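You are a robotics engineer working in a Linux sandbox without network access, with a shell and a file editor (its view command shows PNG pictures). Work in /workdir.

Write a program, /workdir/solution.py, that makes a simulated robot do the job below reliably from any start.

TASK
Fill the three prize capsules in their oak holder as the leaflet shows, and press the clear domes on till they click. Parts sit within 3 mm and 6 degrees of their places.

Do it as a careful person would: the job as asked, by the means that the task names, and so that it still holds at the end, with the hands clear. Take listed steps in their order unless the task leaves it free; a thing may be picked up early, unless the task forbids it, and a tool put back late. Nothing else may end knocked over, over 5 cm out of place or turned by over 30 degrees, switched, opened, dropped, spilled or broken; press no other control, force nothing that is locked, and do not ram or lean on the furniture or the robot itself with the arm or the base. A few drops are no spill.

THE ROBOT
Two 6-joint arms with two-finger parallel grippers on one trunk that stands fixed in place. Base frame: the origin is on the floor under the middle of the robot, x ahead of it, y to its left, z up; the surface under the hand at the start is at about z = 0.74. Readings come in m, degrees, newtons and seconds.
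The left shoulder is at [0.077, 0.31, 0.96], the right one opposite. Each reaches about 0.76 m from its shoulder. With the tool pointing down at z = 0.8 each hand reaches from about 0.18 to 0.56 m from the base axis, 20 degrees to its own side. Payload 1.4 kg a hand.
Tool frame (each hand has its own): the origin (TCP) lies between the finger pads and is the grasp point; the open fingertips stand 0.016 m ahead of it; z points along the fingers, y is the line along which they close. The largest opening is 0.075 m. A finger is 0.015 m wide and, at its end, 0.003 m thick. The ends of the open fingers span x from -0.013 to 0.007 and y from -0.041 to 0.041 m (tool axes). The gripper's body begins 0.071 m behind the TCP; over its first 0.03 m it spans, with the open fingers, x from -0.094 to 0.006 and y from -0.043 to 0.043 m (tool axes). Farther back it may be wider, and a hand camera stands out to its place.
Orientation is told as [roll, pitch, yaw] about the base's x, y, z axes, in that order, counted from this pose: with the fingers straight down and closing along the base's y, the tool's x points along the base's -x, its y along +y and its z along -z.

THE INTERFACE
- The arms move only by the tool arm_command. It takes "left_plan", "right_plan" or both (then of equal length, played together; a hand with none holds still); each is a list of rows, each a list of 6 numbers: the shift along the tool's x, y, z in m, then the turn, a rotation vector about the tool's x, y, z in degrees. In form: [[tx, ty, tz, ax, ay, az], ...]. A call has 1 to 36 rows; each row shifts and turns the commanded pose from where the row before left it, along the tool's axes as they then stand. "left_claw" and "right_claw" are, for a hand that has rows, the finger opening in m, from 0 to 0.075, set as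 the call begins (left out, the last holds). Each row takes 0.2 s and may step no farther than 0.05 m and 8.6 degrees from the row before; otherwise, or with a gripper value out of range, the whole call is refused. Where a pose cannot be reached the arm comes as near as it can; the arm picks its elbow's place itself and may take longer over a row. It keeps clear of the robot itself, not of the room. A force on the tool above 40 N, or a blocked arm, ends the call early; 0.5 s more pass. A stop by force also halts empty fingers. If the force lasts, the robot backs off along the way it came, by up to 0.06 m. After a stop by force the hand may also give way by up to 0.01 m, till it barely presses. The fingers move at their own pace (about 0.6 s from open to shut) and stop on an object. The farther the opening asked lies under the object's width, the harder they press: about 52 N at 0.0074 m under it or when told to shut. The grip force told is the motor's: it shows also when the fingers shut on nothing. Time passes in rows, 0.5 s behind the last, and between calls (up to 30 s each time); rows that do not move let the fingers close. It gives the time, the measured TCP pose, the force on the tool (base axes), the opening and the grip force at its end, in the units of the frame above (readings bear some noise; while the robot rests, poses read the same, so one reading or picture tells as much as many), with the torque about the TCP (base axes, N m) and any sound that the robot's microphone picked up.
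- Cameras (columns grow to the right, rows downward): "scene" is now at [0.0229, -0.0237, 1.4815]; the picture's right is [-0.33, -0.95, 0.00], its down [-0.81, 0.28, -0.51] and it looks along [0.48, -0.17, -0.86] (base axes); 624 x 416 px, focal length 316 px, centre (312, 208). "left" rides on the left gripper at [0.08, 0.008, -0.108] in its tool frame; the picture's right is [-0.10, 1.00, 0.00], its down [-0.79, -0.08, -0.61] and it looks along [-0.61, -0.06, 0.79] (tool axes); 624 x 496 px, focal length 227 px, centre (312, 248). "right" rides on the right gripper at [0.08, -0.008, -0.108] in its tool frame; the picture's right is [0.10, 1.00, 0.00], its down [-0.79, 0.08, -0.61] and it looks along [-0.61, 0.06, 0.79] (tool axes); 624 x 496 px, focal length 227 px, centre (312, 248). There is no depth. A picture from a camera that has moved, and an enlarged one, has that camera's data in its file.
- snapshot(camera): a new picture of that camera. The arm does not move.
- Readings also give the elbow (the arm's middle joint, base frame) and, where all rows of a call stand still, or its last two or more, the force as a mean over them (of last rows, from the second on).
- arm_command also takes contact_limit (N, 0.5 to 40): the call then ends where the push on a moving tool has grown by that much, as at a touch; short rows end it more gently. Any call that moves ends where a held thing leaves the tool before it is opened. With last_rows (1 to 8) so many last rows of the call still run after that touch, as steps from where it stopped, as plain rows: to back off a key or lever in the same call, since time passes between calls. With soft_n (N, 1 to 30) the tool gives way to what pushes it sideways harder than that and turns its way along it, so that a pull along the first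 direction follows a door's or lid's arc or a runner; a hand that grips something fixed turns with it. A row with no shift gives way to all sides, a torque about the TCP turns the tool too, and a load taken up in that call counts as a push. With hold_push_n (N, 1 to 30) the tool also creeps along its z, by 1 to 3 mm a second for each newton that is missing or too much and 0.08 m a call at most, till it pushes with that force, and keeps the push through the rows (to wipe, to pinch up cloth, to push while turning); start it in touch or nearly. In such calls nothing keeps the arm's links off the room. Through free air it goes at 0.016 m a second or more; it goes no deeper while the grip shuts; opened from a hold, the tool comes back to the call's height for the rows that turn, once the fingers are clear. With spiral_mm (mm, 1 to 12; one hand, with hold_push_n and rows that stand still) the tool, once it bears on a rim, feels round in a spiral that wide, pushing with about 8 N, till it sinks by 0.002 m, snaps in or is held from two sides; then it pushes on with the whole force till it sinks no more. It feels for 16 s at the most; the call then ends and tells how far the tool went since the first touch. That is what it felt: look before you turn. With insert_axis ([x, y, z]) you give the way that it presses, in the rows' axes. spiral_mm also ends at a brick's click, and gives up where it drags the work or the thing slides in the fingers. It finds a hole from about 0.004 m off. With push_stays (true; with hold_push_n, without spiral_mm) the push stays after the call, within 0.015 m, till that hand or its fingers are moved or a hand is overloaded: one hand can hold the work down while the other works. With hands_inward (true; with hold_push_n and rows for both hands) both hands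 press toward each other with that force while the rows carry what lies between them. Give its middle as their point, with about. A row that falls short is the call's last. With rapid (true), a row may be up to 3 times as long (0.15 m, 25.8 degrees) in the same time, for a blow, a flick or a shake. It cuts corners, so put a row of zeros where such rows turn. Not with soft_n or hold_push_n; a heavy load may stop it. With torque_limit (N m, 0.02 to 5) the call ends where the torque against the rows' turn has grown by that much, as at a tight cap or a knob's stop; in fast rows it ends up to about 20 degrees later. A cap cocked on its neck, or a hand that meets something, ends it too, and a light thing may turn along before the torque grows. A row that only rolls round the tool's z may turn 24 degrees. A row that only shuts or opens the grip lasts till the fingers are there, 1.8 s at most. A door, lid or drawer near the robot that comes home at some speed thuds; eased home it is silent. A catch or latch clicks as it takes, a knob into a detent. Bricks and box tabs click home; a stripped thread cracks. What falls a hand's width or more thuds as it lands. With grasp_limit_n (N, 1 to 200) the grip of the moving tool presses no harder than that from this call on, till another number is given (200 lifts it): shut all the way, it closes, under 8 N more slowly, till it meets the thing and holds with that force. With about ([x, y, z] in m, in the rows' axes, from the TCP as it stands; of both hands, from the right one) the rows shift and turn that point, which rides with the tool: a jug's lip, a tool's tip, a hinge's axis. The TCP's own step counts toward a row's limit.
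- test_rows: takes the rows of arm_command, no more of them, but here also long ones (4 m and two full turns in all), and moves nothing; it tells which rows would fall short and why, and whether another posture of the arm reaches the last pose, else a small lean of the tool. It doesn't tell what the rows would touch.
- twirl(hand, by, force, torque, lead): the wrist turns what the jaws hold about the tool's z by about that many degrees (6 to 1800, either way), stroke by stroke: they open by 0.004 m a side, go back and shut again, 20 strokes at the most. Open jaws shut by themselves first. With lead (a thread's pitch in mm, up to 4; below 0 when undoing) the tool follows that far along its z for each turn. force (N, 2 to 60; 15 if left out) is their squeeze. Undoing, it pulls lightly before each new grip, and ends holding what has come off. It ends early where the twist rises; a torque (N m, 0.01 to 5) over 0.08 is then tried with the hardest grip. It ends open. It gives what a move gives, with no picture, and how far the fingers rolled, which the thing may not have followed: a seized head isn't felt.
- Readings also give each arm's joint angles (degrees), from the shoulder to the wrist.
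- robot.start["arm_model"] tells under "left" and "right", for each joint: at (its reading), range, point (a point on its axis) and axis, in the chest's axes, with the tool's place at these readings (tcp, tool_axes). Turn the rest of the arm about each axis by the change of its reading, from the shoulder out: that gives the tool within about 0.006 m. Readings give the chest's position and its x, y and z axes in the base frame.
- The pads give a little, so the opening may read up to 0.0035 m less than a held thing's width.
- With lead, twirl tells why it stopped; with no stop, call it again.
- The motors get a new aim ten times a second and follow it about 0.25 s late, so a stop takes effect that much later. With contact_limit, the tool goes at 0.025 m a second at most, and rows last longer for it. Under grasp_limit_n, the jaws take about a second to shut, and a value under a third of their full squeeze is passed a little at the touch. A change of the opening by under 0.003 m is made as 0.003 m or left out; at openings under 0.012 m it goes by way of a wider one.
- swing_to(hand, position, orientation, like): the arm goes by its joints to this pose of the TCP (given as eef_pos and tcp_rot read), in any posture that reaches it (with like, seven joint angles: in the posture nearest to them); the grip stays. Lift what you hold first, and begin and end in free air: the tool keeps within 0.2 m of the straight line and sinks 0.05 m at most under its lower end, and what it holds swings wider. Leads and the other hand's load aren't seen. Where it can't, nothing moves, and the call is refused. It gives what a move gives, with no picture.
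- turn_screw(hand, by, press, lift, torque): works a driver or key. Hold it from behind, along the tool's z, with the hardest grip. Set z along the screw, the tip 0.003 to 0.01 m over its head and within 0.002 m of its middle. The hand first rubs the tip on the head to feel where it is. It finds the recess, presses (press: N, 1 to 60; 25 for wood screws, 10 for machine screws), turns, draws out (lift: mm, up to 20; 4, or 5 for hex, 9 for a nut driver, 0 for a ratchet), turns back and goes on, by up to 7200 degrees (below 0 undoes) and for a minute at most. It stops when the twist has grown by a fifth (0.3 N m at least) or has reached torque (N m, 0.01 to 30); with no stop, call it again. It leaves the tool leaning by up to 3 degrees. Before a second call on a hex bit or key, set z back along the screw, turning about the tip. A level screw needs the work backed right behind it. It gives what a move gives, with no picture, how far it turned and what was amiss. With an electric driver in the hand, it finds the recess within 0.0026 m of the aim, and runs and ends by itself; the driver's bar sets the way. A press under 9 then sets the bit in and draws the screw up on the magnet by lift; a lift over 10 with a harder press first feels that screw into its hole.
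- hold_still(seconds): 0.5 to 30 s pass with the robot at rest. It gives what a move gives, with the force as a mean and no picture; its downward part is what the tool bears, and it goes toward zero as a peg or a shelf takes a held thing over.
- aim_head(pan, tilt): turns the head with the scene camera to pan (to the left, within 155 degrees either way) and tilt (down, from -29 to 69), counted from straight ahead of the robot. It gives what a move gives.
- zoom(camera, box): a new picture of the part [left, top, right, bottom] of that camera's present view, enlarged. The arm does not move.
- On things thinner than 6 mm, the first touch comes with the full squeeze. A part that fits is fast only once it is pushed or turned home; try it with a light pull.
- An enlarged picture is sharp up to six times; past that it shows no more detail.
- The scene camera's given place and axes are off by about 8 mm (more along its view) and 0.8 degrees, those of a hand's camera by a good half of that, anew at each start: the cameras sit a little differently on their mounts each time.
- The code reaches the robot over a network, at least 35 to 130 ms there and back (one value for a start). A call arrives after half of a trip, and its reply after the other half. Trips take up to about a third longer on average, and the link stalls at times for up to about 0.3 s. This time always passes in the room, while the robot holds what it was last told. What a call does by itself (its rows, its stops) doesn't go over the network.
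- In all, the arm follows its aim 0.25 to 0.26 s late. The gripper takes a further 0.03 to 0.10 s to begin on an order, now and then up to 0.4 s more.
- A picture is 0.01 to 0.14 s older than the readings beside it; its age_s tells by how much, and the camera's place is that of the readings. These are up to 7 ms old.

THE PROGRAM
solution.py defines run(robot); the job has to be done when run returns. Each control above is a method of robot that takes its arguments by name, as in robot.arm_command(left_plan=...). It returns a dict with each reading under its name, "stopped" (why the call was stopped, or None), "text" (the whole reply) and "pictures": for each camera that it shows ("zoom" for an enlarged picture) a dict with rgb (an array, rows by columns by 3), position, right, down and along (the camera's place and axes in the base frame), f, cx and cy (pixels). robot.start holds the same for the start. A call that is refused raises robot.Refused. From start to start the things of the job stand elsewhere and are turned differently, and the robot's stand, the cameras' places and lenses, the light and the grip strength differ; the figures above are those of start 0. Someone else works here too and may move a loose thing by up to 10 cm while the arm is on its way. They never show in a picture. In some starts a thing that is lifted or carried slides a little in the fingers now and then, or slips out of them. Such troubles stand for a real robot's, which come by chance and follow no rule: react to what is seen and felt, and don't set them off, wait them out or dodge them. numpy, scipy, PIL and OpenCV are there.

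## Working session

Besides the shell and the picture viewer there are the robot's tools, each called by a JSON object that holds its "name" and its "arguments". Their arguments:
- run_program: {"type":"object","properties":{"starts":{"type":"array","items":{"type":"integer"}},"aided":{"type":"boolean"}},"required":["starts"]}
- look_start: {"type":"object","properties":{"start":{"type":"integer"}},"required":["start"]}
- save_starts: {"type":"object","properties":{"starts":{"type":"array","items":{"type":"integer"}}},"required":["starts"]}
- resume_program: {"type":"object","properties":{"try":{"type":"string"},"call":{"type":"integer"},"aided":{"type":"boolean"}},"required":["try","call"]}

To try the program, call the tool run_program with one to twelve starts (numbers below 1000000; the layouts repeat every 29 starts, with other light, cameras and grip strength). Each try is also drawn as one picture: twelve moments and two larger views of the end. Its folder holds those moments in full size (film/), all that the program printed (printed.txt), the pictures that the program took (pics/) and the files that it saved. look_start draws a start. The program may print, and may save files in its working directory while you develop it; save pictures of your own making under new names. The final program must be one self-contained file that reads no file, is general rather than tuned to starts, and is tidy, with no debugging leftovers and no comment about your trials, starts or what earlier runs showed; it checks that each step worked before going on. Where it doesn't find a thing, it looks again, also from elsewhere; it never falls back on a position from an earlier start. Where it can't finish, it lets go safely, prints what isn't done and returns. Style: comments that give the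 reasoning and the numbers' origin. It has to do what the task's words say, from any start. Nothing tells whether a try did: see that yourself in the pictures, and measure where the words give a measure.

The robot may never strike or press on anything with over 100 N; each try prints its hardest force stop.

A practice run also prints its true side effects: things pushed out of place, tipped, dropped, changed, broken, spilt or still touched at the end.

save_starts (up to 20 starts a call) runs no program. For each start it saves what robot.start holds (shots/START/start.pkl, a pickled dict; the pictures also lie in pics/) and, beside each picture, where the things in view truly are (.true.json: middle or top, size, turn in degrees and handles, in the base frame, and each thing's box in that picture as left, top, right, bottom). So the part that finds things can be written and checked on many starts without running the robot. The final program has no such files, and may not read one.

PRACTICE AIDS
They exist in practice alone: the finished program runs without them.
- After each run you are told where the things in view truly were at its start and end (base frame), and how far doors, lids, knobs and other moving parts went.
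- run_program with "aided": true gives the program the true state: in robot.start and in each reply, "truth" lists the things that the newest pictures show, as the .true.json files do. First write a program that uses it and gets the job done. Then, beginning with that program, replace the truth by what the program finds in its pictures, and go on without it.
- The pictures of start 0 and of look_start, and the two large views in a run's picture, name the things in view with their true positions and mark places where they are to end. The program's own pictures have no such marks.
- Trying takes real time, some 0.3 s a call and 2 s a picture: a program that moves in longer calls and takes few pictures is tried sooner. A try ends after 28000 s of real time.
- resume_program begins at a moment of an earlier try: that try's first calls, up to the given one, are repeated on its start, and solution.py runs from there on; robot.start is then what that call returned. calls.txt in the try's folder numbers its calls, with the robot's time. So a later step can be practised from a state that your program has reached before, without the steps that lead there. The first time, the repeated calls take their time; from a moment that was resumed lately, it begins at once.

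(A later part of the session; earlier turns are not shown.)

```bash
cd /workdir && cat src/e_*.py src/f_*.py
```

```text
# ---------------------------------------------------------------- the table

Thing = namedtuple("Thing", "shape where")


def over_holder(holder, where, margin=0):
    return np.linalg.norm(np.maximum(np.abs((inverse(holder) @ where)[:2, 3]) - HOLDER_HALF, 0)) <= margin


def seats(holder):
    """The poses of the three cups in their holes, from left to right."""
    return [holder @ pose([0, k * HOLE_PITCH, SEAT]) for k in (1, 0, -1)]


def resting(view, pixel, shape, holder):
    """Where a thing may stand whose middle shows at this pixel: in a hole, else on or off the holder."""
    foot = {level: upright(view.on_level(pixel, TABLE + level + shape.height / 2) - UP * shape.height / 2)
            for level in (0, SEAT, HOLDER_HEIGHT)}
    if any(apart(seat, foot[SEAT]) < 12 * MM for seat in seats(holder)):
        return foot[SEAT]
    return foot[HOLDER_HEIGHT if over_holder(holder, foot[HOLDER_HEIGHT]) else 0]


def showing(shape, where):
    """The model that fits a thing at that height: a cup in a hole doesn't show its foot."""
    in_hole = abs(where[2, 3] - TABLE - SEAT) < HOLE_DEPTH / 2
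    return shape.seated if in_hole and shape in CUPS.values() else shape


def coloured_finds(view, shape, holder):
    """The places where a patch of this thing's colour and size has its outline too: (score, pose)."""
    mask = cv2.morphologyEx(np.uint8(view.likeness(shape) > 0.5), cv2.MORPH_CLOSE, np.ones((3, 3)))
    _, _, stats, middles = cv2.connectedComponentsWithStats(mask)
    yaws = np.arange(0, 360 / shape.folds, 18) if shape in CHARMS.values() else (0,)
    finds = []
    for area, middle in zip(stats[1:, cv2.CC_STAT_AREA], middles[1:] + 0.5):
        place = resting(view, middle, shape, holder)
        if 0.12 < area / (np.pi * (shape.radius * view.scale(place[:3, 3])) ** 2) < 2:
            seen = view if place[2, 3] < TABLE + MM else view.behind([])
            finds.append(max((search(seen, showing(shape, place), guess, 8 * MM, 1 * MM)
                              for guess in variants(place, yaws=yaws)), key=lambda find: find[0]))
    return finds


def round_finds(view):
    """The places on the table where grey edges run like a dome's: (score, pose)."""
    block = 30 * MM  # within so much, the outline's perspective hardly changes
    blocks = np.array([[x, y, TABLE] for x in np.arange(0.18, 0.8, 2 * block) for y in np.arange(-0.6, 0.61, 2 * block)])
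    finds = [search(view, DOME, upright(middle), block, 2 * MM) for middle in blocks[view.shows(view.project(blocks), -20)]]
    finds = [search(view, DOME, where, 3 * MM, 1 * MM) for score, where in finds if score > 0.3]
    kept = []
    for score, where in sorted(finds, key=lambda find: -find[0]):
        grey = np.median(sample(view.chroma, view.project(apply(where, DOME.pieces[1]))[None])) < 0.2
        if grey and all(apart(where, other) > 1.5 * DOME.radius for _, other in kept):
            kept.append((score, where))
    return kept


def bare_table(view):
    """Mask of the table top: the largest smooth grey area, with the shadows that lie on it."""
    grey = cv2.GaussianBlur(view.tone.mean(2), (0, 0), 0.7)
    plain = view.chroma < 0.2
    smooth = plain & (np.hypot(*np.gradient(grey)) < 0.22)
    _, labels, stats, _ = cv2.connectedComponentsWithStats(np.uint8(smooth), connectivity=4)
    table = labels == 1 + stats[1:, cv2.CC_STAT_AREA].argmax()
    usual = cv2.blur(grey * table, (61, 61)) / (cv2.blur(np.float32(table), (61, 61)) + 1e-3)
    shadows = plain & (grey < usual)
    return cv2.morphologyEx(np.uint8(table | shadows), cv2.MORPH_CLOSE, np.ones((7, 7)))


def things_in(view, holder, known, doubted):
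    """The known things and those that show besides: cups, charms, domes on the table, the tube.

    doubted are things that a closer look has shown not to be there.
    """
    ground = np.float32(np.maximum(bare_table(view), 1 - view.uncovered(placed(HOLDER, holder))))
    things = list(known)

    def credit(shape, score, where):
        """The leaflets show the same things; the real ones have the table all round them."""
        surround = view.project(apply(where, ring(shape.radius + 12 * MM, shape.height / 2)))
        share = sample(ground, surround[None]).mean()
        taken = things + [thing for thing in doubted if thing.shape is shape]
        free = all(apart(where, other) > max(shape.radius, taker.radius) for taker, other in taken)
        sunk = where[2, 3] < TABLE + MM and over_holder(holder, where, shape.radius / 2)
        return score * min(1, share / 0.8) * (free and not sunk)

    hidden = view.behind(view.blockers + placed(HOLDER, holder))
    for shape in (*CUPS.values(), *CHARMS.values()):
        if all(thing.shape is not shape for thing in things):
            finds = [(credit(shape, *find), find[1]) for find in coloured_finds(hidden, shape, holder)]
            score, where = max(finds, key=lambda find: find[0], default=(0, None))
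            if score > 0.3:
                things.append(Thing(shape, where))
    hidden = view.behind(hidden.blockers + [piece for thing in things for piece in placed(*thing)])
    for score, where in round_finds(hidden):
        # A collar 76 mm up shows where a dome's middle would.
        foot = view.on_level(view.project(where[:3, 3] + UP * 12 * MM), TABLE + 76 * MM) - UP * 76 * MM
        tube_score, tube = search(hidden, TUBE, upright(foot), 8 * MM, 1 * MM)
        if tube_score > max(0.6, score - 0.1) and not over_holder(holder, tube, 3 * TUBE.radius):
            things.append(Thing(TUBE, tube))
        elif credit(DOME, score, where) > 0.5:
            things.append(Thing(DOME, where))
    return things


class Room:
    """What stands on the table: the holder, the known things and a height map of all the rest."""

    CELL, CORNER, CELLS = 4 * MM, np.array([0.0, -0.8]), (225, 400)
    LEVELS = np.array([3, 8, 15, 25, 40, 60, 80, 110, 150, 200]) * MM

    def __init__(self, view, holder, things):
        self.holder, self.things = holder, things
        known = placed(HOLDER, holder) + [piece for thing in things for piece in placed(*thing)]
        clutter = (1 - bare_table(view)) * cv2.erode(view.uncovered(known), np.ones((7, 7)))
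        clutter = cv2.morphologyEx(clutter, cv2.MORPH_OPEN, np.ones((5, 5)))
        # One picture gives no heights, but nothing floats: a column can only be filled as far up
        # as it is all clutter in the picture.
        cells = self.CORNER + self.CELL * np.stack(np.indices(self.CELLS), -1)
        filled, self.distances = np.ones(self.CELLS, bool), []
        for level in self.LEVELS[:-1]:
            pixels = view.project(np.dstack([cells, np.full(self.CELLS, TABLE + level)]))
            filled &= (sample(clutter, pixels) > 0.5) & (view.shows(pixels) | bool(self.distances))
            self.distances.append(np.minimum(cv2.distanceTransform(np.uint8(~filled), cv2.DIST_L2, 5), 1e3) * self.CELL)

    def having(self, things):
        room = copy.copy(self)
        room.things = things
        return room

    def without(self, where):
        """The room less what stands right at that place."""
        return self.having([thing for thing in self.things if apart(thing.where, where) > 10 * MM])

    def pieces(self):
        return placed(HOLDER, self.holder) + [piece for thing in self.things for piece in placed(*thing)]

    def clearance(self, points):
        """How far each point is from the nearest thing (below 0: inside one)."""
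        def distance(beside, above):
            return np.hypot(np.maximum(beside, 0), np.maximum(above, 0)) + np.minimum(np.maximum(beside, above), 0)

        height = points[..., 2] - TABLE
        beyond = np.abs(apply(inverse(self.holder), points)[..., :2]) - HOLDER_HALF
        nearest = distance(distance(beyond[..., 0], beyond[..., 1]), height - HOLDER_HEIGHT)
        for shape, where in self.things:
            beside = np.linalg.norm(points[..., :2] - where[:2, 3], axis=-1) - shape.radius
            nearest = np.minimum(nearest, distance(beside, points[..., 2] - where[2, 3] - shape.height))
        cell = np.clip(np.int32((points[..., :2] - self.CORNER) / self.CELL + 0.5), 0, np.array(self.CELLS) - 1)
        for beside, top in zip(self.distances, self.LEVELS[1:]):
            nearest = np.minimum(nearest, distance(beside[cell[..., 0], cell[..., 1]], height - top))
        return nearest


class Head:
    """The head camera. The holder, level on the table, fixes its pose and so the world's frame."""

    def __init__(self, robot):
        self.robot, self.holder = robot, None

    def aim(self, pan, tilt):
        """Turn the head and find the holder from there; gives whether it was found."""
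        self.robot.aim_head(pan=pan, tilt=tilt)
        self.robot.hold_still(seconds=0.5)
        wide = self.robot.snapshot(camera="scene")["pictures"]["scene"]
        self.camera, self.lens = given_camera(wide), (wide["f"], np.array([wide["cx"], wide["cy"]]))
        view = View(wide, self.camera)
        guesses = [guess for y in (-0.15, 0.15)
                   for guess in variants(upright([0.46, y, TABLE]), yaws=range(-40, 41, 4))]
        rough = max((search(view, HOLDER, guess, 0.15, 5 * MM) for guess in guesses), key=lambda f: f[0])[1]
        picture = self.picture(around(HOLDER, rough, 50 * MM))
        self.gains = white_balance(picture)
        found = hunt(View(picture, self.camera), HOLDER, variants(rough, (-16, -8, 0, 8, 16), (-2, 0, 2)),
                     spread(20, 12, 0.8, 3), 12 * MM, 2 * MM)
        if found.support < 0.6:
            return False
        if self.holder is None:
            self.holder = upright([*found.where[:2, 3], TABLE], yaw_of(found.where))
        self.camera = self.holder @ inverse(found.where) @ self.camera
        return True

    def picture(self, points):
        return enlarged(self.robot, "scene", self.camera, *self.lens, points)

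    def look(self, points):
        return View(self.picture(points), self.camera, self.gains)

    def panorama(self, near, far):
        """The table from x = near to far, put together from two enlarged pictures."""
        ends = apply(inverse(self.camera), [[near, 0, TABLE], [far, 0, TABLE]])
        top, bottom = np.sort(ends[:, 1] / ends[:, 2])  # as tangents, like the width
        width = 1.49 * (bottom - top)  # a picture is half again as wide as it is high
        halves = [[[start, top, 1], [start + width, bottom, 1]] for start in (0.01 - width, -0.01)]
        pictures = [self.picture(apply(self.camera, corners)) for corners in halves]
        return View(stitched(pictures), self.camera, white_balance(pictures[0]))


def stitched(pictures):
    """Pictures of one camera, from left to right, as one; each is exposed like its neighbour."""
    first = pictures[0]
    focal, (rows, columns) = first["f"], first["rgb"].shape[:2]
    whole = np.zeros((rows, int(first["cx"] - pictures[-1]["cx"] * focal / pictures[-1]["f"]) + columns - 1, 3), np.float32)
    for picture in pictures:
        scale = focal / picture["f"]
        shift = np.array([first["cx"], first["cy"]]) - scale * np.array([picture["cx"], picture["cy"]]) + (scale - 1) / 2
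        tile = cv2.warpAffine(np.float32(picture["rgb"]), np.c_[scale * np.eye(2), shift], whole.shape[1::-1],
                              flags=cv2.INTER_CUBIC, borderMode=cv2.BORDER_REPLICATE)
        left = max(int(shift[0]) + 2, 0) * (picture is not first)
        if left:
            tile *= np.median(whole[:, left:left + 4], (0, 1)) / np.median(tile[:, left:left + 4], (0, 1))
        whole[:, left:] = tile[:, left:]
    return dict(first, rgb=np.maximum(whole, 0))


# ---------------------------------------------------------------- grasps

# tip: height of the fingertips over the part's foot; touch: of the middle of the gripped wall.
# A cup is gripped by its band, with the tips 4 mm above the holder when it is in its hole.
# The forces hold these parts of a few grams firmly and squash them by about a millimetre.
Grip = namedtuple("Grip", "tip touch spare force")
GRIPS = {DOME: Grip(3 * MM, 8 * MM, 14 * MM, 25),
         **{cup: Grip(13 * MM, 18 * MM, 14 * MM, 25) for cup in CUPS.values()},
         **{charm: Grip(3 * MM, 7 * MM, 14 * MM, 14) for charm in CHARMS.values()}}
LEANS = np.arange(8, 49, 4) * DEG  # a lean lengthens the reach; past 50 degrees the camera nears the table
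HOVER = 35 * MM  # this far above its grasp, the hand clears the part and sees it well


def grasp(shape, lean):
    """The tool's pose in the axes of a part that it grips at heading 0.

    The fingers are wedges of 42 degrees; the part's axis goes through the wedge's middle.
    """
    axes, grip = hand_axes(0, lean), GRIPS[shape]
    near, far = np.array([[6, 0, 16.5], [-5, 0, 16.5]]) * MM @ axes.T  # the tip's two corners
    z = grip.tip - min(near[2], far[2])
    front = far[0] + (grip.touch - z - far[2]) * np.tan(42 * DEG - lean)
    back = near[0] - (grip.touch - z - near[2]) * np.tan(lean)
    return pose([-(front + back) / 2, 0, z], axes)


def width_across(shape, headings):
    """How wide the part is between fingers at these headings (in its own axes)."""
    return np.ptp(shape.points[:, :2] @ np.array([-np.sin(headings), np.cos(headings)]), axis=0)


def hold_at(shape, heading, lean):
    """The tool's pose in the axes of a part that it grips at this heading, midway between its sides."""
    facing = upright([0, 0, 0], heading)
    across = shape.points @ facing[:3, 1]
    return facing @ shifted(grasp(shape, lean), [0, (across.min() + across.max()) / 2, 0])


def hand_points(opening):
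    """Points all over the hand, in tool axes, and how much room each needs besides."""
    fingers = [(1 - share) * piece[:4] + share * piece[4:] for side in (1, -1)
               for piece in finger(side, opening)[:3] for share in (0, 0.5)]
    fingers = np.vstack(fingers + [(cut[:2] + cut[2:]) / 2 for cut in fingers])
    body = np.array([[x, y, z] for x in (-94, -45, 6) for y in (-45, 0, 45) for z in (-65, -100)]) * MM
    stalk, camera = np.array([[[30, 0, -119], [60, 0, -119]], [[89, 9, -119], [89, -9, -119]]]) * MM
    parts = (fingers, body, stalk, camera)
    return np.vstack(parts), np.repeat([0, 6 * MM, 10 * MM, 18 * MM], [len(part) for part in parts])


def hand_clearance(room, tools, opening, load=np.zeros((0, 3))):
    """For each pose, how near the hand and its load (points in tool axes) come to anything."""
    points, needs = hand_points(opening)
    points = np.vstack([points, load]) @ tools[:, :3, :3].transpose(0, 2, 1) + tools[:, None, :3, 3]
    return (room.clearance(points) - np.r_[needs, np.zeros(len(load))]).min(1)


def awkwardness(arm, room, tools, opening):
    """A cost for each of these poses of the hand, which also has to get there from 6 cm above.

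    A cost of 1 is what 12 degrees to a joint's stop, or 3 mm to the next thing, is worth.
    """
    ease = arm.ease(np.vstack([tools, tools + pose(UP * 0.06) - np.eye(4)])).reshape(2, -1).min(0)
    clearance = hand_clearance(room, tools, opening) / MM
    cost = (12 * DEG / ease) ** 2 + 9 / np.maximum(clearance, 0.7) ** 2 + 10 * np.maximum(0.7 - clearance, 0)
    # The arm is calibrated round a lean of 20 degrees and a straight wrist.
    lean, twist = np.arccos(-tools[:, 2, 2].clip(-1, 1)), wrap(heading_of(tools) - arm.chain.azimuth(tools))
    cost += ((lean - 20 * DEG) / (16 * DEG)) ** 2 + (twist / (80 * DEG)) ** 2
    return np.where(ease > 2 * DEG, cost, np.inf)


def holding_costs(arm, room, shape, where, headings, opening):
    """The cost of each lean (rows) and heading (columns) of the hand with the part at this place."""
    tools = np.array([where @ hold_at(shape, heading - yaw_of(where), lean) for lean in LEANS for heading in headings])
    return awkwardness(arm, room.without(where), tools, opening).reshape(len(LEANS), len(headings))


def easiest_pose(arms, room, point, offset, leans, opening):
    """The arm and tool pose that most easily bring the offset (in tool axes) onto the point."""
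    axes = [hand_axes(heading * DEG, lean * DEG) for heading in range(-180, 180, 10) for lean in leans]
    tools = np.array([pose(point - rotation @ offset, rotation) for rotation in axes])
    costs = np.array([awkwardness(arm, room, tools, opening) + arm.parked for arm in arms])
    if costs.min() > 40:
        raise Trouble("no hand gets to the cup")
    side, best = np.unravel_index(costs.argmin(), costs.shape)
    return arms[side], tools[best]


# One way to take a part and put it down: hold is the tool's pose in the part's axes, goal the
# part's pose where it is put.
Plan = namedtuple("Plan", "cost arm hold opening goal")


def plan_with(arm, room, thing, goal):
    """The least awkward way for this arm to take the thing to the goal; the lean stays the same."""
    shape, where = thing
    fan = np.arange(-110, 111, 10) * DEG
    taking, putting = arm.chain.azimuth(where) + fan, arm.chain.azimuth(goal) + fan
    extra = 0
    if shape in CHARMS.values():
        # Flat pads turn a charm till it lies with its narrow way between them.
        ways = np.arange(0, 360, 2) * DEG
        widths = width_across(shape, ways)
        steady = ways[(widths <= np.roll(widths, 1)) & (widths < np.roll(widths, -1))]
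        taking = yaw_of(where) + steady
        # What is left of the turn has to be made up by turning the cup.
        extra = np.abs(wrap(putting - steady[:, None] - yaw_of(goal))) / (40 * DEG)
        extra = extra + (width_across(shape, steady)[:, None] - widths.min()) / (3 * MM)
    widths = width_across(shape, taking - yaw_of(where))
    opening = widths.max() + GRIPS[shape].spare
    costs = (holding_costs(arm, room, shape, where, taking, opening)[:, :, None] + extra
             + holding_costs(arm, room, shape, goal, putting, opening - 4 * MM)[:, None, :])
    lean, take, put = np.unravel_index(costs.argmin(), costs.shape)
    heading = taking[take] - yaw_of(where)
    return Plan(costs.min(), arm, hold_at(shape, heading, LEANS[lean]),
                widths[take] + GRIPS[shape].spare, upright(goal[:3, 3], putting[put] - heading))


def best_plan(arms, room, thing, goal):
    return min((plan_with(arm, room, thing, goal) for arm in arms), key=lambda plan: plan.cost)


def turning_plan(arms, room, thing, angle):
    """The least awkward way to turn a cup where it stands, and by how much of the angle."""
    angle = np.clip(angle, -75 * DEG, 75 * DEG)
    opening, plans = 2 * thing.shape.radius + GRIPS[thing.shape].spare - 4 * MM, []
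    for arm in arms:
        fan = arm.chain.azimuth(thing.where) + np.arange(-80, 81, 10) * DEG - angle / 2
        costs = np.max([holding_costs(arm, room, *thing, fan + angle * share, opening) for share in (0, 0.5, 1)], 0)
        lean, first = np.unravel_index(costs.argmin(), costs.shape)
        hold = hold_at(thing.shape, fan[first] - yaw_of(thing.where), LEANS[lean])
        plans.append(Plan(costs.min(), arm, hold, opening, thing.where))
    plan = min(plans, key=lambda plan: plan.cost)
    return (plan, angle) if plan.cost < 6 or abs(angle) < 20 * DEG else turning_plan(arms, room, thing, 0.6 * angle)


def free_spot(arms, room):
    """A place on the table with room all round, which these arms reach well."""
    spots = np.array([[x, y, TABLE] for x in np.arange(0.26, 0.46, 0.01) for y in np.arange(-0.4, 0.41, 0.01)])
    bases = np.array([arm.chain.points[0, :2] for arm in arms])
    stretch = np.abs(np.linalg.norm(spots[:, None, :2] - bases, axis=2) - 0.42).max(1)
    return upright(spots[(np.minimum(room.clearance(spots), 0.07) - 0.3 * stretch).argmax()], yaw_of(room.holder))


def travel(arm, room, tool, opening, load=np.zeros((0, 3))):
    """Up as far as need be, across, and down to the pose.

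    On the move the arm is up to a centimetre off its path; twice that is kept clear.
    """
    here = arm.tool
    for level in np.arange(min(here[2, 3], tool[2, 3]), TABLE + 0.25, 0.01):
        ends = [shifted(end, UP * max(level - end[2, 3], 0)) for end in (here, tool)]
        way = arm.tools_at(np.linspace(*arm.joints_for(np.array(ends))[0], 25), arm.errors)
        needed = np.minimum(np.minimum(*(np.linalg.norm(way[:, :2, 3] - end[:2, 3], axis=1) for end in ends)) / 3, 20 * MM)
        if np.all(hand_clearance(room, way, opening, load) > needed) and way[:, 2, 3].min() > level - 15 * MM:
            break
    if ends[0][2, 3] > here[2, 3] + 2 * MM:
        arm.line(ends[0], rest=0)
    arm.sweep(ends[1], **({"pace": 25 * MM} if len(load) else {"claw": opening}))
    if ends[1][2, 3] > tool[2, 3] + 2 * MM:
        arm.line(tool)
```

```bash
cd /workdir && sed -n 1,270p src/g_*.py
```

```text
# ---------------------------------------------------------------- handling

def level(where):
    return upright(where[:3, 3], yaw_of(where))


def sight(view, shape, where, reach, height=1.5, tilt=0.5):
    """Fit a thing that is expected within reach of this pose; height and tilt are in doubt by so much."""
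    turns = (-8, 0, 8) if shape in CHARMS.values() else (0,)
    guesses = variants(where, (-1.5 * height, 0, 1.5 * height), turns)
    return hunt(view, shape, guesses, spread(reach / MM, height, tilt, max(turns) + 0.1), reach, 1 * MM)


def in_hand(arm, shape, hold, view):
    """The tool's pose in the axes of the part that it holds, which may have slid since the grasp.

    The fit is made in axes whose y is the fingers' line: flat pads fix the part along that line
    and leave it free to slide and to swivel round it.
    """
    facing = upright([0, 0, 0], heading_of(hold))
    frame = arm.tool @ inverse(hold) @ facing
    view = view.seen_from(frame)
    charm = shape in CHARMS.values()
    guesses = [nudged(guess, [0, 0, 0, 0, pitch * DEG, 0]) for pitch in (-10, 0, 10)
               for guess in variants(inverse(facing), (-6, -3, 0, 3, 6), (-8, 0, 8) if charm else (0,))]
    sigma = np.r_[np.array([4, 1 if charm else 0.4, 4]) * MM, np.array([1, 6, 8 if charm else 0.1]) * DEG]
    found = hunt(view, shape.lifted if shape is DOME else shape, guesses, sigma, 6 * MM, 1 * MM)
    if found.support < 0.45:
        raise Trouble("the %s isn't in the hand as it should be" % shape.name)
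    return inverse(frame @ found.where) @ arm.tool


def in_mouth(view, seat):
    """Pixels all over the mouth of the cup in this hole."""
    return view.project(apply(seat, np.vstack([ring(radius * MM, CUP_HEIGHT) for radius in (5, 9, 12, 15)])))[None]


def check_grip(arm, shape, hold):
    """The pads give, so the opening may read up to 3.5 mm less than the part's width."""
    if not -4.5 * MM < arm.width - width_across(shape, np.array([heading_of(hold)]))[0] < 3 * MM:
        raise Trouble("the fingers are %.0f mm apart, which isn't the %s" % (arm.width / MM, shape.name))


def lowest_tip(tool):
    return apply(tool, finger(1, 0)[0])[:, 2].min()


def lower(arm, tool, ready, across, floor=TABLE):
    """Down to the pose, lined up to within across at the height ready above it; False if blocked.

    The fingertips stay above the floor, even if a part that sits high in them has to fall a little.
    """
    above = shifted(tool, UP * ready)
    tool = shifted(tool, UP * max(floor + 2 * MM - lowest_tip(tool), 0))
    arm.line(above, pace=8 * MM)
    if not arm.settle(above, across, 2 * MM):
        return False
    arm.line(tool, pace=5 * MM)
    return arm.settle(tool, 1.5 * MM, 1.2 * MM)


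def release(arm, opening):
    arm.open(opening)
    arm.line(shifted(arm.tool, UP * HOVER), pace=10 * MM)


# ---------------------------------------------------------------- the job

class Job:
    """Every step looks first and acts on what it sees, so it can be repeated till it is done."""

    TRIES = 9
    DIRECT = 5  # a plan that costs more is worth a stop on the way, to change grip or hands

    def __init__(self, robot):
        self.robot, self.head = robot, Head(robot)
        self.arms = [Arm(robot, side) for side in ("left", "right")]
        self.fitted, self.misses, self.room = [], [], None

    # ---- looking

    def park(self, but=None):
        for arm in self.arms:
            if arm is not but:
                arm.park()

    def face_holder(self):
        self.park()
        if not any(self.head.aim(pan, tilt) for pan, tilt in ((0, 58), (0, 52), (12, 60), (-12, 60))):
            raise Trouble("the holder doesn't show")
        return True

    def doubted(self):
        """What the head has taken for a part twice over where the hand then saw none."""
        return [miss for miss in self.misses
                if sum(other.shape is miss.shape and apart(other.where, miss.where) < 8 * MM for other in self.misses) > 1]

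    def survey(self, near=0.24, far=0.73):
        self.park()
        view = self.head.panorama(near, far)
        self.room = Room(view, self.head.holder, things_in(view, self.head.holder, self.fitted, self.doubted()))

    def loose(self, shape=None):
        return [thing for thing in self.room.things[len(self.fitted):] if thing.shape in GRIPS and shape in (None, thing.shape)]

    def find(self, shape):
        """The loose parts of this kind; if the head shows none, it looks wider, and then the hands do."""
        self.survey()
        if not self.loose(shape):
            self.survey(0.12, 0.8)
        for arm in self.arms:
            for tool in arm.viewpoints(self.room.holder, 2):
                if not self.loose(shape):
                    self.park(but=arm)
                    arm.sweep(tool, claw=0.075)
                    view = arm.look(apply(arm.camera, [[-2, -2, 1], [2, 2, 1]]))
                    self.room.things = things_in(view, self.room.holder, self.room.things, self.doubted())
        if not self.loose(shape):
            raise Trouble("no %s shows" % shape.name)
        self.park()
        return [self.close_up(thing) for thing in self.loose(shape)]

    def close_up(self, thing):
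        """A charm as the head's sharpest picture shows it, with its loop; other parts as they are."""
        shape, where = thing
        if shape not in CHARMS.values():
            return thing
        view = self.head.look(around(shape, where, 20 * MM)).behind(self.room.without(where).pieces())
        guesses = variants(where, yaws=np.arange(0, 360 / shape.folds, 12))
        where = level(hunt(view, shape, guesses, spread(5, 0.3, 0.3, 15), 5 * MM, 1 * MM).where)
        ways = ways_round(shape, where)
        return Thing(shape, ways[loop_signs(view, shape, ways).argmax()])

    def see_holder(self, arm, load=()):
        """Where the holder is for this arm just now, backlash and all; it also betters the calibration."""
        holder = self.room.holder
        view = arm.look(around(HOLDER, holder, 5 * MM), self.room.pieces()[1:] + list(load), still=True)
        found = hunt(view, HOLDER, variants(holder, (-2, 0, 2)), spread(3, 2, 0.5, 0.7), 4 * MM, 1 * MM)
        if found.support < 0.65:
            return holder
        seen = inverse(view.camera) @ found.where
        arm.learn(view, found, holder)
        return arm.camera @ seen

    # ---- taking and putting

    def hover(self, arm, tool, opening, thing):
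        """Bring the empty hand over this pose; gives where its camera shows the thing from there."""
        shape, where = thing
        self.park(but=arm)
        travel(arm, self.room, shifted(tool, UP * HOVER), opening)
        on_holder = where[2, 3] > TABLE + 5 * MM  # then the holder, the room's first piece, hides nothing
        view = arm.look(around(shape, where, 16 * MM), self.room.without(where).pieces()[int(on_holder):])
        if visible_edges(view, shape, where)[-1] < 0.25:
            return where  # what hides it is the holder, and near that the head is right within a millimetre
        found = sight(view, showing(shape, where), where, 14 * MM)
        if found.support < 0.5:
            self.misses.append(thing)
            raise Trouble("the %s isn't where the head saw it" % shape.name)
        return level(found.where)

    def reach_for(self, thing, plan):
        return self.hover(plan.arm, thing.where @ plan.hold, plan.opening, thing)

    def grip(self, shape, where, plan, force):
        arm = plan.arm
        if not lower(arm, where @ plan.hold, shape.height - GRIPS[shape].tip + 3 * MM, 1.5 * MM):
            raise Trouble("something is in the fingers' way at the %s" % shape.name)
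        arm.close(force)
        check_grip(arm, shape, plan.hold)

    def carry(self, thing, plan, put):
        """Take the thing and have it put; if that fails with the thing in hand, it goes back on the table."""
        shape, arm = thing.shape, plan.arm
        self.grip(shape, self.reach_for(thing, plan), plan, GRIPS[shape].force)
        self.room = self.room.without(thing.where)
        try:
            arm.line(shifted(arm.tool, UP * HOVER), pace=10 * MM)
            put(shape, plan)
        except (Trouble, self.robot.Refused):
            arm.note(self.robot.hold_still(seconds=1))
            if arm.holding:
                spot = upright(free_spot([arm], self.room)[:3, 3])
                facing = arm.chain.azimuth(spot) - heading_of(plan.hold)
                self.set_down(shape, plan._replace(goal=upright(spot[:3, 3], facing)), careful=False)
            raise

    def bring(self, shape, plan, rise=HOVER):
        """Carry the held part to just above its goal; gives the hold as it is now."""
        arm = plan.arm
        load = apply(inverse(plan.hold), shape.points[::7])
        travel(arm, self.room, shifted(plan.goal @ plan.hold, UP * rise), arm.width, load)
        check_grip(arm, shape, plan.hold)
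        return self.held(arm, shape, plan.hold)

    def held(self, arm, shape, hold):
        return in_hand(arm, shape, hold, arm.look(around(shape, arm.tool @ inverse(hold), 10 * MM)))

    def set_down(self, shape, plan, careful=True):
        arm = plan.arm
        try:
            hold = self.bring(shape, plan)
        except Trouble:
            if careful:
                raise
            hold = plan.hold
        lower(arm, plan.goal @ hold, 8 * MM, 3 * MM)
        release(arm, plan.opening)

    def relay(self, thing, goal):
        """The plan that takes the thing to a free spot, and the dearer of the two legs' costs."""
        others = self.room.without(thing.where)
        spot = free_spot(self.arms, others)
        first = best_plan(self.arms, self.room, thing, spot)
        second = best_plan(self.arms, others, Thing(thing.shape, first.goal), goal)
        return first, max(first.cost, second.cost)

    def is_wedged(self, thing, plan):
        """Whether it is a charm so near something that no finger fits well between."""
        near = self.room.without(thing.where).clearance(apply(thing.where, UP * 6 * MM))
        return thing.shape in CHARMS.values() and plan.cost > 2 * self.DIRECT and near < 30 * MM

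    def move_aside(self, thing, plan):
        """Carry the thing to the plan's free spot; a wedged charm is drawn 25 mm clear instead."""
        if self.is_wedged(thing, plan):
            ways = ring(25 * MM, 0, count=24)
            paths = apply(thing.where, UP * 6 * MM) + ways * np.linspace(0.2, 1, 5)[:, None, None]
            self.slide(thing, ways[self.room.without(thing.where).clearance(paths).sum(0).argmax()], thing)
        else:
            self.carry(thing, plan, self.set_down)

    def slide(self, charm, way, mark):
        """Slide the charm with the shut fingers' tip; mark is a thing that shows on the way down.

        Leaning by about 32 degrees, the fingers' wedge has 6 mm of room all round in a cup's mouth.
        """
        corner, top = np.array([6, 0, 16.5]) * MM, apply(charm.where, UP * (charm.shape.height + 2 * MM))
        arm, tool = easiest_pose(self.arms, self.room.without(mark.where), top, corner, (28, 32, 36), 0)
        seen = self.hover(arm, tool, 0, mark)
        if not lower(arm, shifted(tool, gap(mark.where, seen)[:3]), 14 * MM, 1 * MM):
            raise Trouble("the fingertips don't get to the %s" % charm.shape.name)
        arm.rub(way)

    def deliver(self, things, goal, put):
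        """Take one of these things to the goal, or else half way; gives whether it got there."""
        plans = [best_plan(self.arms, self.room, thing, goal) for thing in things]
        thing, plan = min(zip(things, plans), key=lambda pair: pair[1].cost)
        if plan.cost > self.DIRECT:
            first, cost = self.relay(thing, goal)
            if cost < plan.cost - 1 or self.is_wedged(thing, first):
                self.move_aside(thing, first)
                return False
        if plan.cost > 40:
            raise Trouble("no hand gets at the %s" % thing.shape.name)
        self.carry(thing, plan, put)
        return True

    # ---- step 0: calibration, and parts that the filled holder would shield

    def calibrate(self, arm):
        self.survey()
        arm.calibrate(self.room)
        return True

    def clear_shielded(self):
        self.survey()
        spot = free_spot(self.arms, self.room)
        for thing in map(self.close_up, self.loose()):
            done = [(CUPS["pink"], 0), (DOME, CUP_SHOULDER)][:1 + (thing.shape is DOME)]
            later = self.room.having(self.room.things + [Thing(shape, shifted(seat, UP * rise))
```

```bash
cd /workdir && sed -n 271,500p src/g_*.py; cat dev/log.py
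```

```text
                                                         for seat in seats(self.room.holder) for shape, rise in done])
            now, then = (best_plan(self.arms, room, thing, spot) for room in (self.room, later))
            if then.cost > max(self.DIRECT, now.cost + 2) or self.is_wedged(thing, now):
                self.move_aside(thing, now)
                return False
        return True

    # ---- step 1: the cups

    def fit_cup(self, cup, seat):
        self.fitted = [thing for thing in self.fitted if thing.shape is not cup]
        if not self.in_place(cup.seated, seat):
            if not (self.deliver(self.find(cup), seat, self.put_cup) and self.in_place(cup.seated, seat)):
                return False
        self.fitted.append(Thing(cup, seat))
        return True

    def in_place(self, shape, where):
        """Whether the head shows the thing right there; a cup on its hole's rim would look 5 mm off."""
        self.park()
        view = self.head.look(around(shape, where, 20 * MM))
        found = sight(view, shape, where, 6 * MM, height=0.2)
        coloured = not shape.colour or search(view, shape, found.where, 0, 1 * MM)[0] > 0.35
        return found.support > 0.6 and apart(found.where, where) < 2 * MM and coloured

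    def put_cup(self, cup, plan):
        arm, holder = plan.arm, self.room.holder
        hold = self.bring(cup, plan, HOLE_DEPTH + 30 * MM)
        self.see_holder(arm, placed(cup, arm.tool @ inverse(hold)))
        for _ in range(3):
            view = self.look_at_both(arm, cup, hold, plan.goal)
            hold = in_hand(arm, cup, hold, view)
            found = sight(view.behind(view.blockers + self.room.pieces()[1:] + placed(cup, arm.tool @ inverse(hold))),
                          HOLDER, holder, 4 * MM)
            if found.support < 0.5:
                raise Trouble("the %s's hole doesn't show" % cup.name)
            tool = shifted(plan.goal, gap(plan.goal, found.where @ inverse(holder) @ plan.goal)[:3]) @ hold
            if lower(arm, tool, HOLE_DEPTH + 3 * MM, 0.6 * MM, TABLE + HOLDER_HEIGHT):
                return release(arm, plan.opening - 4 * MM)
            arm.line(shifted(tool, UP * (HOLE_DEPTH + 30 * MM)))
        raise Trouble("the %s doesn't go into its hole" % cup.name)

    def look_at_both(self, arm, shape, hold, goal):
        """One picture of the held part and its goal, so that the arm's errors drop out between them."""
        return arm.look(np.vstack([around(shape, where, 4 * MM) for where in (arm.tool @ inverse(hold), shifted(goal, -UP * 6 * MM))]))

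    # ---- step 2: the charms

    def fit_charm(self, charm, cup, seat):
        """Fingers that fit round a charm don't fit into the cup, so it is let go in the mouth.

        It may bounce. Its place is then put right with a fingertip, its turn by turning the cup.
        """
        if not self.fit_cup(cup, seat):
            return False
        if not self.filled(charm, seat):
            self.deliver(self.find(charm), shifted(seat, UP * CUP_HEIGHT), self.put_charm)
            return False
        for attempt in range(12):
            # Of the task's 3 mm and 6 degrees, some is kept back: the cup has 1 mm of play in its hole.
            share = 0.55 + 0.02 * attempt
            way, where = self.way_home(self.top_view(seat), charm, seat, range(360 // charm.folds))
            angle = wrap(yaw_of(seat) - yaw_of(where))
            if np.linalg.norm(way) < share * 3 * MM and abs(angle) < share * 6 * DEG:
                # A charm that leans on the wall may look well placed from one side, but not from two.
                way, where = self.way_home(self.mouth_view(seat), charm, seat, [-angle / DEG])
                if np.linalg.norm(way) < 0.5 * MM + share * 3 * MM:
                    self.fitted.append(Thing(charm, where))
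                    return True
            if np.linalg.norm(way) < share * 3 * MM:
                self.turn_cup(seat, angle)
            else:
                self.slide(Thing(charm, where), way, Thing(cup, seat))
        return False

    def way_home(self, view, charm, seat, yaws):
        """The level shift from the charm to the middle of its cup, and its pose."""
        cup = Thing(self.cup_at(seat), self.see_cup(view, seat))
        where = charm_in(view, charm, cup, yaws)
        return gap(where, cup.where)[:3] * [1, 1, 0], where

    def mouth_view(self, seat):
        self.park()
        return self.head.look(around(CUPS["pink"], seat, 10 * MM))

    def top_view(self, seat):
        """A hand's view into the cup from nearly straight above, squared up by the holder."""
        sight_line = self.arms[0].mount[:3, 3] * [1, 0, 1] + UP * 0.16
        arm, tool = easiest_pose(self.arms, self.room, seat[:3, 3] + UP * 10 * MM, sight_line, (4, 8, 12, 16), 0.03)
        self.park(but=arm)
        travel(arm, self.room, tool, 0.03)
        arm.rest()
        holder = self.see_holder(arm)
        view = arm.look(around(CUPS["pink"], seat, 8 * MM), still=True)
        view.camera = self.room.holder @ inverse(holder) @ view.camera
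        return view

    def filled(self, charm, seat):
        """Seen from the head, a charm fills about a third of the mouth."""
        view = self.mouth_view(seat)
        return sample(view.likeness(charm), in_mouth(view, seat)).mean() > 0.1

    def cup_at(self, seat):
        return next(thing.shape for thing in self.fitted if apart(thing.where, seat) < 5 * MM)

    def see_cup(self, view, goal, load=()):
        """The pose of the cup under the goal, as this view of the hand's has it."""
        seat = upright([*goal[:2, 3], TABLE + SEAT], yaw_of(self.room.holder))
        cup = self.cup_at(seat).seated
        found = sight(view.behind(view.blockers + list(load)), cup, seat, 4 * MM, height=0.7)
        if found.support < 0.5:
            raise Trouble("the %s doesn't show in its hole" % cup.name)
        return found.where

    def put_charm(self, charm, plan):
        arm = plan.arm
        hold = self.bring(charm, plan, rise=20 * MM)
        self.see_holder(arm, placed(charm, arm.tool @ inverse(hold)))
        hold, goal = self.line_up(charm, plan, hold, 6 * MM)
        # The fingertips stay just above the rim: opened in the mouth, they would wedge and lift the cup.
        tool = goal @ hold
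        tool = shifted(tool, UP * (goal[2, 3] + 1.5 * MM - lowest_tip(tool)))
        arm.line(tool, pace=4 * MM)
        if not arm.settle(tool, 0.5 * MM, 1.2 * MM):
            raise Trouble("the %s doesn't get over its cup" % charm.name)
        release(arm, arm.width + 4 * MM)

    def line_up(self, shape, plan, hold, rise):
        """Hold the part this far above its goal on a cup; gives hold and goal as they show from there."""
        arm = plan.arm
        near = shifted(plan.goal @ hold, UP * rise)
        arm.line(near, pace=8 * MM)
        arm.settle(near, 1.5 * MM, 2 * MM)
        view = self.look_at_both(arm, shape, hold, plan.goal)
        hold = in_hand(arm, shape, hold, view)
        cup = self.see_cup(view, plan.goal, [] if shape.clear else placed(shape, arm.tool @ inverse(hold)))
        return hold, upright(cup[:3, 3] + UP * (plan.goal[2, 3] - TABLE - SEAT), yaw_of(plan.goal))

    def turn_cup(self, seat, angle):
        cup = self.cup_at(seat)
        plan, angle = turning_plan(self.arms, self.room, Thing(cup, seat), angle)
        arm = plan.arm
        where = self.reach_for(Thing(cup, seat), plan)
        self.grip(cup, where, plan, 12)
        hold = inverse(where) @ arm.tool
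        for share in np.linspace(0, 1, int(abs(angle) / (12 * DEG)) + 2)[1:]:
            arm.line(where @ upright([0, 0, 0], angle * share) @ hold)
        release(arm, plan.opening)

    # ---- step 3: the domes

    def fit_dome(self, seat):
        dome = Thing(DOME, shifted(seat, UP * CUP_SHOULDER))
        if not self.covered(seat):
            self.deliver(self.find(DOME), dome.where, self.put_dome)
            return False
        self.survey()
        self.room.things.append(dome)
        plan = best_plan(self.arms, self.room, dome, dome.where)
        where = self.reach_for(dome, plan)
        self.grip(DOME, shifted(where, UP * 2 * MM), plan, 40)
        clicked = plan.arm.press(where[:3, 3], (6, 12, 16, 19, 22, 25, 28, 32))
        release(plan.arm, plan.opening)
        if clicked:
            self.fitted.append(dome)
        else:  # it sits askew: off, and on again
            self.carry(dome, plan, self.put_dome)
        return clicked

    def covered(self, seat):
        """A dome is milky: it takes the chroma in the mouth from about 0.6 down to 0.1."""
        view = self.mouth_view(seat)
        return np.median(sample(view.chroma, in_mouth(view, seat))) < 0.33

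    def put_dome(self, dome, plan):
        """Held, a dome jams on the spigot's edge; let go just above it, it slides on by itself."""
        arm = plan.arm
        hold = self.bring(dome, plan)
        self.see_holder(arm, placed(dome, arm.tool @ inverse(hold)))
        hold, goal = self.line_up(dome, plan, hold, 14 * MM)
        tool = shifted(goal @ hold, UP * 8.5 * MM)
        arm.line(tool, pace=4 * MM)
        if not arm.settle(tool, 0.4 * MM, 1.2 * MM):
            raise Trouble("the dome doesn't get over its cup")
        release(arm, plan.opening - 4 * MM)

    # ---- all steps

    def steps(self):
        """The steps in the leaflet's order, as (what it brings about, method, arguments)."""
        yield "the holder found", self.face_holder, ()
        for arm in self.arms:
            yield "the %s arm calibrated" % arm.side, self.calibrate, (arm,)
        yield "all parts within reach", self.clear_shielded, ()
        places = list(zip(LEAFLET, seats(self.head.holder)))
        for (colour, _), seat in places:
            yield "the %s cup in its hole" % colour, self.fit_cup, (CUPS[colour], seat)
        for (colour, charm), seat in places:
            yield "the %s in the %s cup" % (charm, colour), self.fit_charm, (CHARMS[charm], CUPS[colour], seat)
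        for (colour, _), seat in places:
            yield "a dome clicked on the %s cup" % colour, self.fit_dome, (seat,)

    def achieve(self, step, arguments):
        for _ in range(self.TRIES):
            try:
                if step(*arguments):
                    return True
            except (Trouble, self.robot.Refused) as trouble:
                print("Trying again:", trouble)
                self.let_go()
        return False

    def let_go(self):
        """Whatever the fingers are still shut on stands on something, or is gone."""
        for arm in self.arms:
            if arm.holding:
                arm.open(arm.width + 10 * MM)


def run(robot):
    job = Job(robot)
    for aim, step, arguments in job.steps():
        if not job.achieve(step, arguments):
            print("Not done: %s, and what comes after it." % aim)
            break
    else:
        print("Done: three capsules are filled and clicked shut.")
    job.park()


# ======================= DEV LOGGING (not in the final program)
import pickle, time, inspect
U = np.array([MM] * 3 + [DEG] * 3)
np.set_printoptions(linewidth=200, suppress=True, precision=1)
LOG = []; STATE = {}
import builtins
_LOGF = open('log.txt', 'w', buffering=1)
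def print(*a, **k):
    builtins.print(*a, file=_LOGF, **k)
    if str(a[0]).startswith(('Done', 'Not done', 'END')): builtins.print(*a, **k)
_view_init = View.__init__
def _vi(self, picture, camera, gains=(1, 1, 1)):
    _view_init(self, picture, camera, gains); self.picture, self.gains = picture, gains
View.__init__ = _vi
def _name(shape):
    for k, v in CUPS.items():
        if shape is v: return "CUPS['%s']" % k
        if shape is v.seated: return "CUPS['%s'].seated" % k
    for k, v in CHARMS.items():
        if shape is v: return "CHARMS['%s']" % k
    return {id(DOME): 'DOME', id(DOME.lifted): 'DOME.lifted', id(HOLDER): 'HOLDER'}.get(id(shape), shape.name)
_hunt = hunt
def hunt(view, shape, guesses, sigma, reach, step, keep=4):
    f = _hunt(view, shape, guesses, sigma, reach, step, keep)
    who = '/'.join(fr.function for fr in inspect.stack(0)[1:4][::-1]); mid = guesses[len(guesses) // 2]
    print('   [%d] %s %s sup %.2f vis %.2f off' % (len(LOG), who, shape.name, f.support, f.visible), gap(mid, f.where) / U, 'at', f.where[:3, 3] / MM, 'yaw %.1f' % (yaw_of(f.where) / DEG))
    pic = dict(view.picture); pic['rgb'] = cv2.imencode('.png', np.uint8(pic['rgb']))[1]
    LOG.append(dict(who=who, shape=_name(shape), pic=pic, camera=view.camera, gains=view.gains, blockers=view.blockers, guesses=guesses, sigma=sigma, reach=reach, step=step, keep=keep, fit=tuple(f), truth=STATE.get('truth'), call=STATE['calls']))
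    return f
_loop_signs = loop_signs
def loop_signs(*a):
    s = _loop_signs(*a); print('   loop', np.round(s * 100)); return s
class Spy:
    def __init__(self, robot): self.r = robot; self.Refused = robot.Refused; self.start = robot.start; STATE['calls'] = 0
    def __getattr__(self, name):
        def call(**k):
            r = getattr(self.r, name)(**k); STATE['calls'] += 1; STATE['t'] = r.get('t', STATE.get('t'))
            if r.get('truth'): STATE['truth'] = r['truth']
            extra = [l for l in r.get('text', '').split('\n') if l.startswith(('heard', 'stopped'))]
            if r.get('stopped') or extra: print('   !! call', STATE['calls'], name, r.get('stopped'), extra)
            return r
        return call
def _trace(owner, name, show=lambda *a, **k: '', after=lambda r, *a, **k: ''):
    f = getattr(owner, name) if owner else globals()[name]
    def g(*a, **k):
        text = show(*a, **k)
        if text: print('%s %s  (call %d, t %.0f, cpu %.0f)' % (name, text, STATE['calls'], STATE.get('t') or 0, time.process_time()))
        n = STATE['calls']; r = f(*a, **k); STATE['n'] = STATE['calls'] - n
        text = after(r, *a, **k)
        if text: print('  ', name, '->', text)
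        return r
    setattr(owner, name, g) if owner else globals().__setitem__(name, g)
def _plan(p): return '%s cost %.1f lean %.0f goal %s yaw %.0f' % (p.arm.side, p.cost, np.degrees(np.arccos(-p.hold[2, 2])), p.goal[:2, 3] / MM, yaw_of(p.goal) / DEG)
def _truth(shape, where):
    T = [t for t in STATE.get('truth') or [] if shape.name.split()[-1] in t['name']]
    if not T: return ''
    t = min(T, key=lambda t: np.linalg.norm(np.array(t['centre'][:2]) - where[:2, 3])); return 'TRUTH %s yaw %.0f tilt %s' % (t['centre'], t['yaw'] + 90, t['tilt'])
_trace(Job, 'achieve', lambda j, s, a: '== ' + s.__name__ + ' ' + ' '.join(getattr(x, 'name', '') for x in a))
_trace(Job, 'carry', lambda j, t, p, put: '%s at %s %s %s' % (t.shape.name, t.where[:3, 3] / MM, put.__name__, _plan(p)))
_trace(Job, 'turn_cup', lambda j, s, a: '%.1f' % (a / DEG))
_trace(Job, 'survey', after=lambda r, j, *a: ' '.join('%s(%d,%d)' % (t.shape.name.split()[0], *(t.where[:2, 3] / MM)) for t in j.room.things[len(j.fitted):]))
_charm_in = charm_in
def charm_in(view, c, cup, yaws):
    r = _charm_in(view, c, cup, yaws); s = cup.where; pic = dict(view.picture); pic['rgb'] = cv2.imencode('.png', np.uint8(pic['rgb']))[1]
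    print('   [%d] charm_in %s: rel cup %s yaw %.1f ' % (len(LOG), 'head' if view.camera[2, 3] > 1.2 else 'hand', gap(s, r)[:2] / MM, wrap(yaw_of(r) - yaw_of(s)) / DEG) + _truth(c, s) + ' cup ' + _truth(CUPS['pink'], s)[6:29])
    LOG.append(dict(who='x/charm_in', shape=_name(c), pic=pic, camera=view.camera, gains=view.gains, blockers=[], cup=s, fit=(r, 0, 0, 0), truth=STATE.get('truth'), call=STATE['calls']))
    return r
_trace(Job, 'slide', lambda j, c, way, mark: '%s %s' % (way[:2] / MM, mark.shape.name))
_trace(Job, 'filled', after=lambda r, j, c, s: str(r))
_trace(Job, 'covered', after=lambda r, j, s: '%s ' % r + _truth(DOME, s))
_trace(Job, 'line_up', after=lambda r, j, sh, p, *a: 'goal moved %s' % (gap(p.goal, r[1])[:3] / MM))
_trace(Job, 'in_place', after=lambda r, j, c, s: '%s ' % r + _truth(c, s) + ' cup ' + _truth(CUPS['pink'], s))
_trace(Job, 'close_up', after=lambda r, j, t: r.shape in CHARMS.values() and 'yaw %.1f ' % (yaw_of(r.where) / DEG) + _truth(*r))
_trace(Arm, 'settle', after=lambda r, a, t, *x: '%s n %d miss %s F %s' % (r, STATE['n'], gap(a.tool, t) / U, a.reply[a.side + '_force']))
_trace(Arm, 'close', after=lambda r, a, f: 'width %.1f' % (a.width / MM))
_trace(Arm, 'press', after=lambda r, a, *x: '%s n %d clicks %d' % (r, STATE['n'], a.clicks))
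_survey = Job.survey
def survey(j, *a):
    _survey(j, *a)
    if len(STATE.setdefault('rooms', [])) < 1 or STATE.get('keep'): STATE['rooms'].append(0); pickle.dump((j.room.holder, j.room.distances, [(_name(s), w) for s, w in j.room.things]), open('room.pkl', 'wb'))
Job.survey = survey
_run = run
def run(robot):
    try: _run(Spy(robot))
    finally:
        print('END calls', STATE['calls'], 't', STATE.get('t'), 'cpu %.0f' % time.process_time()); pickle.dump(LOG, open('log.pkl', 'wb'))
```

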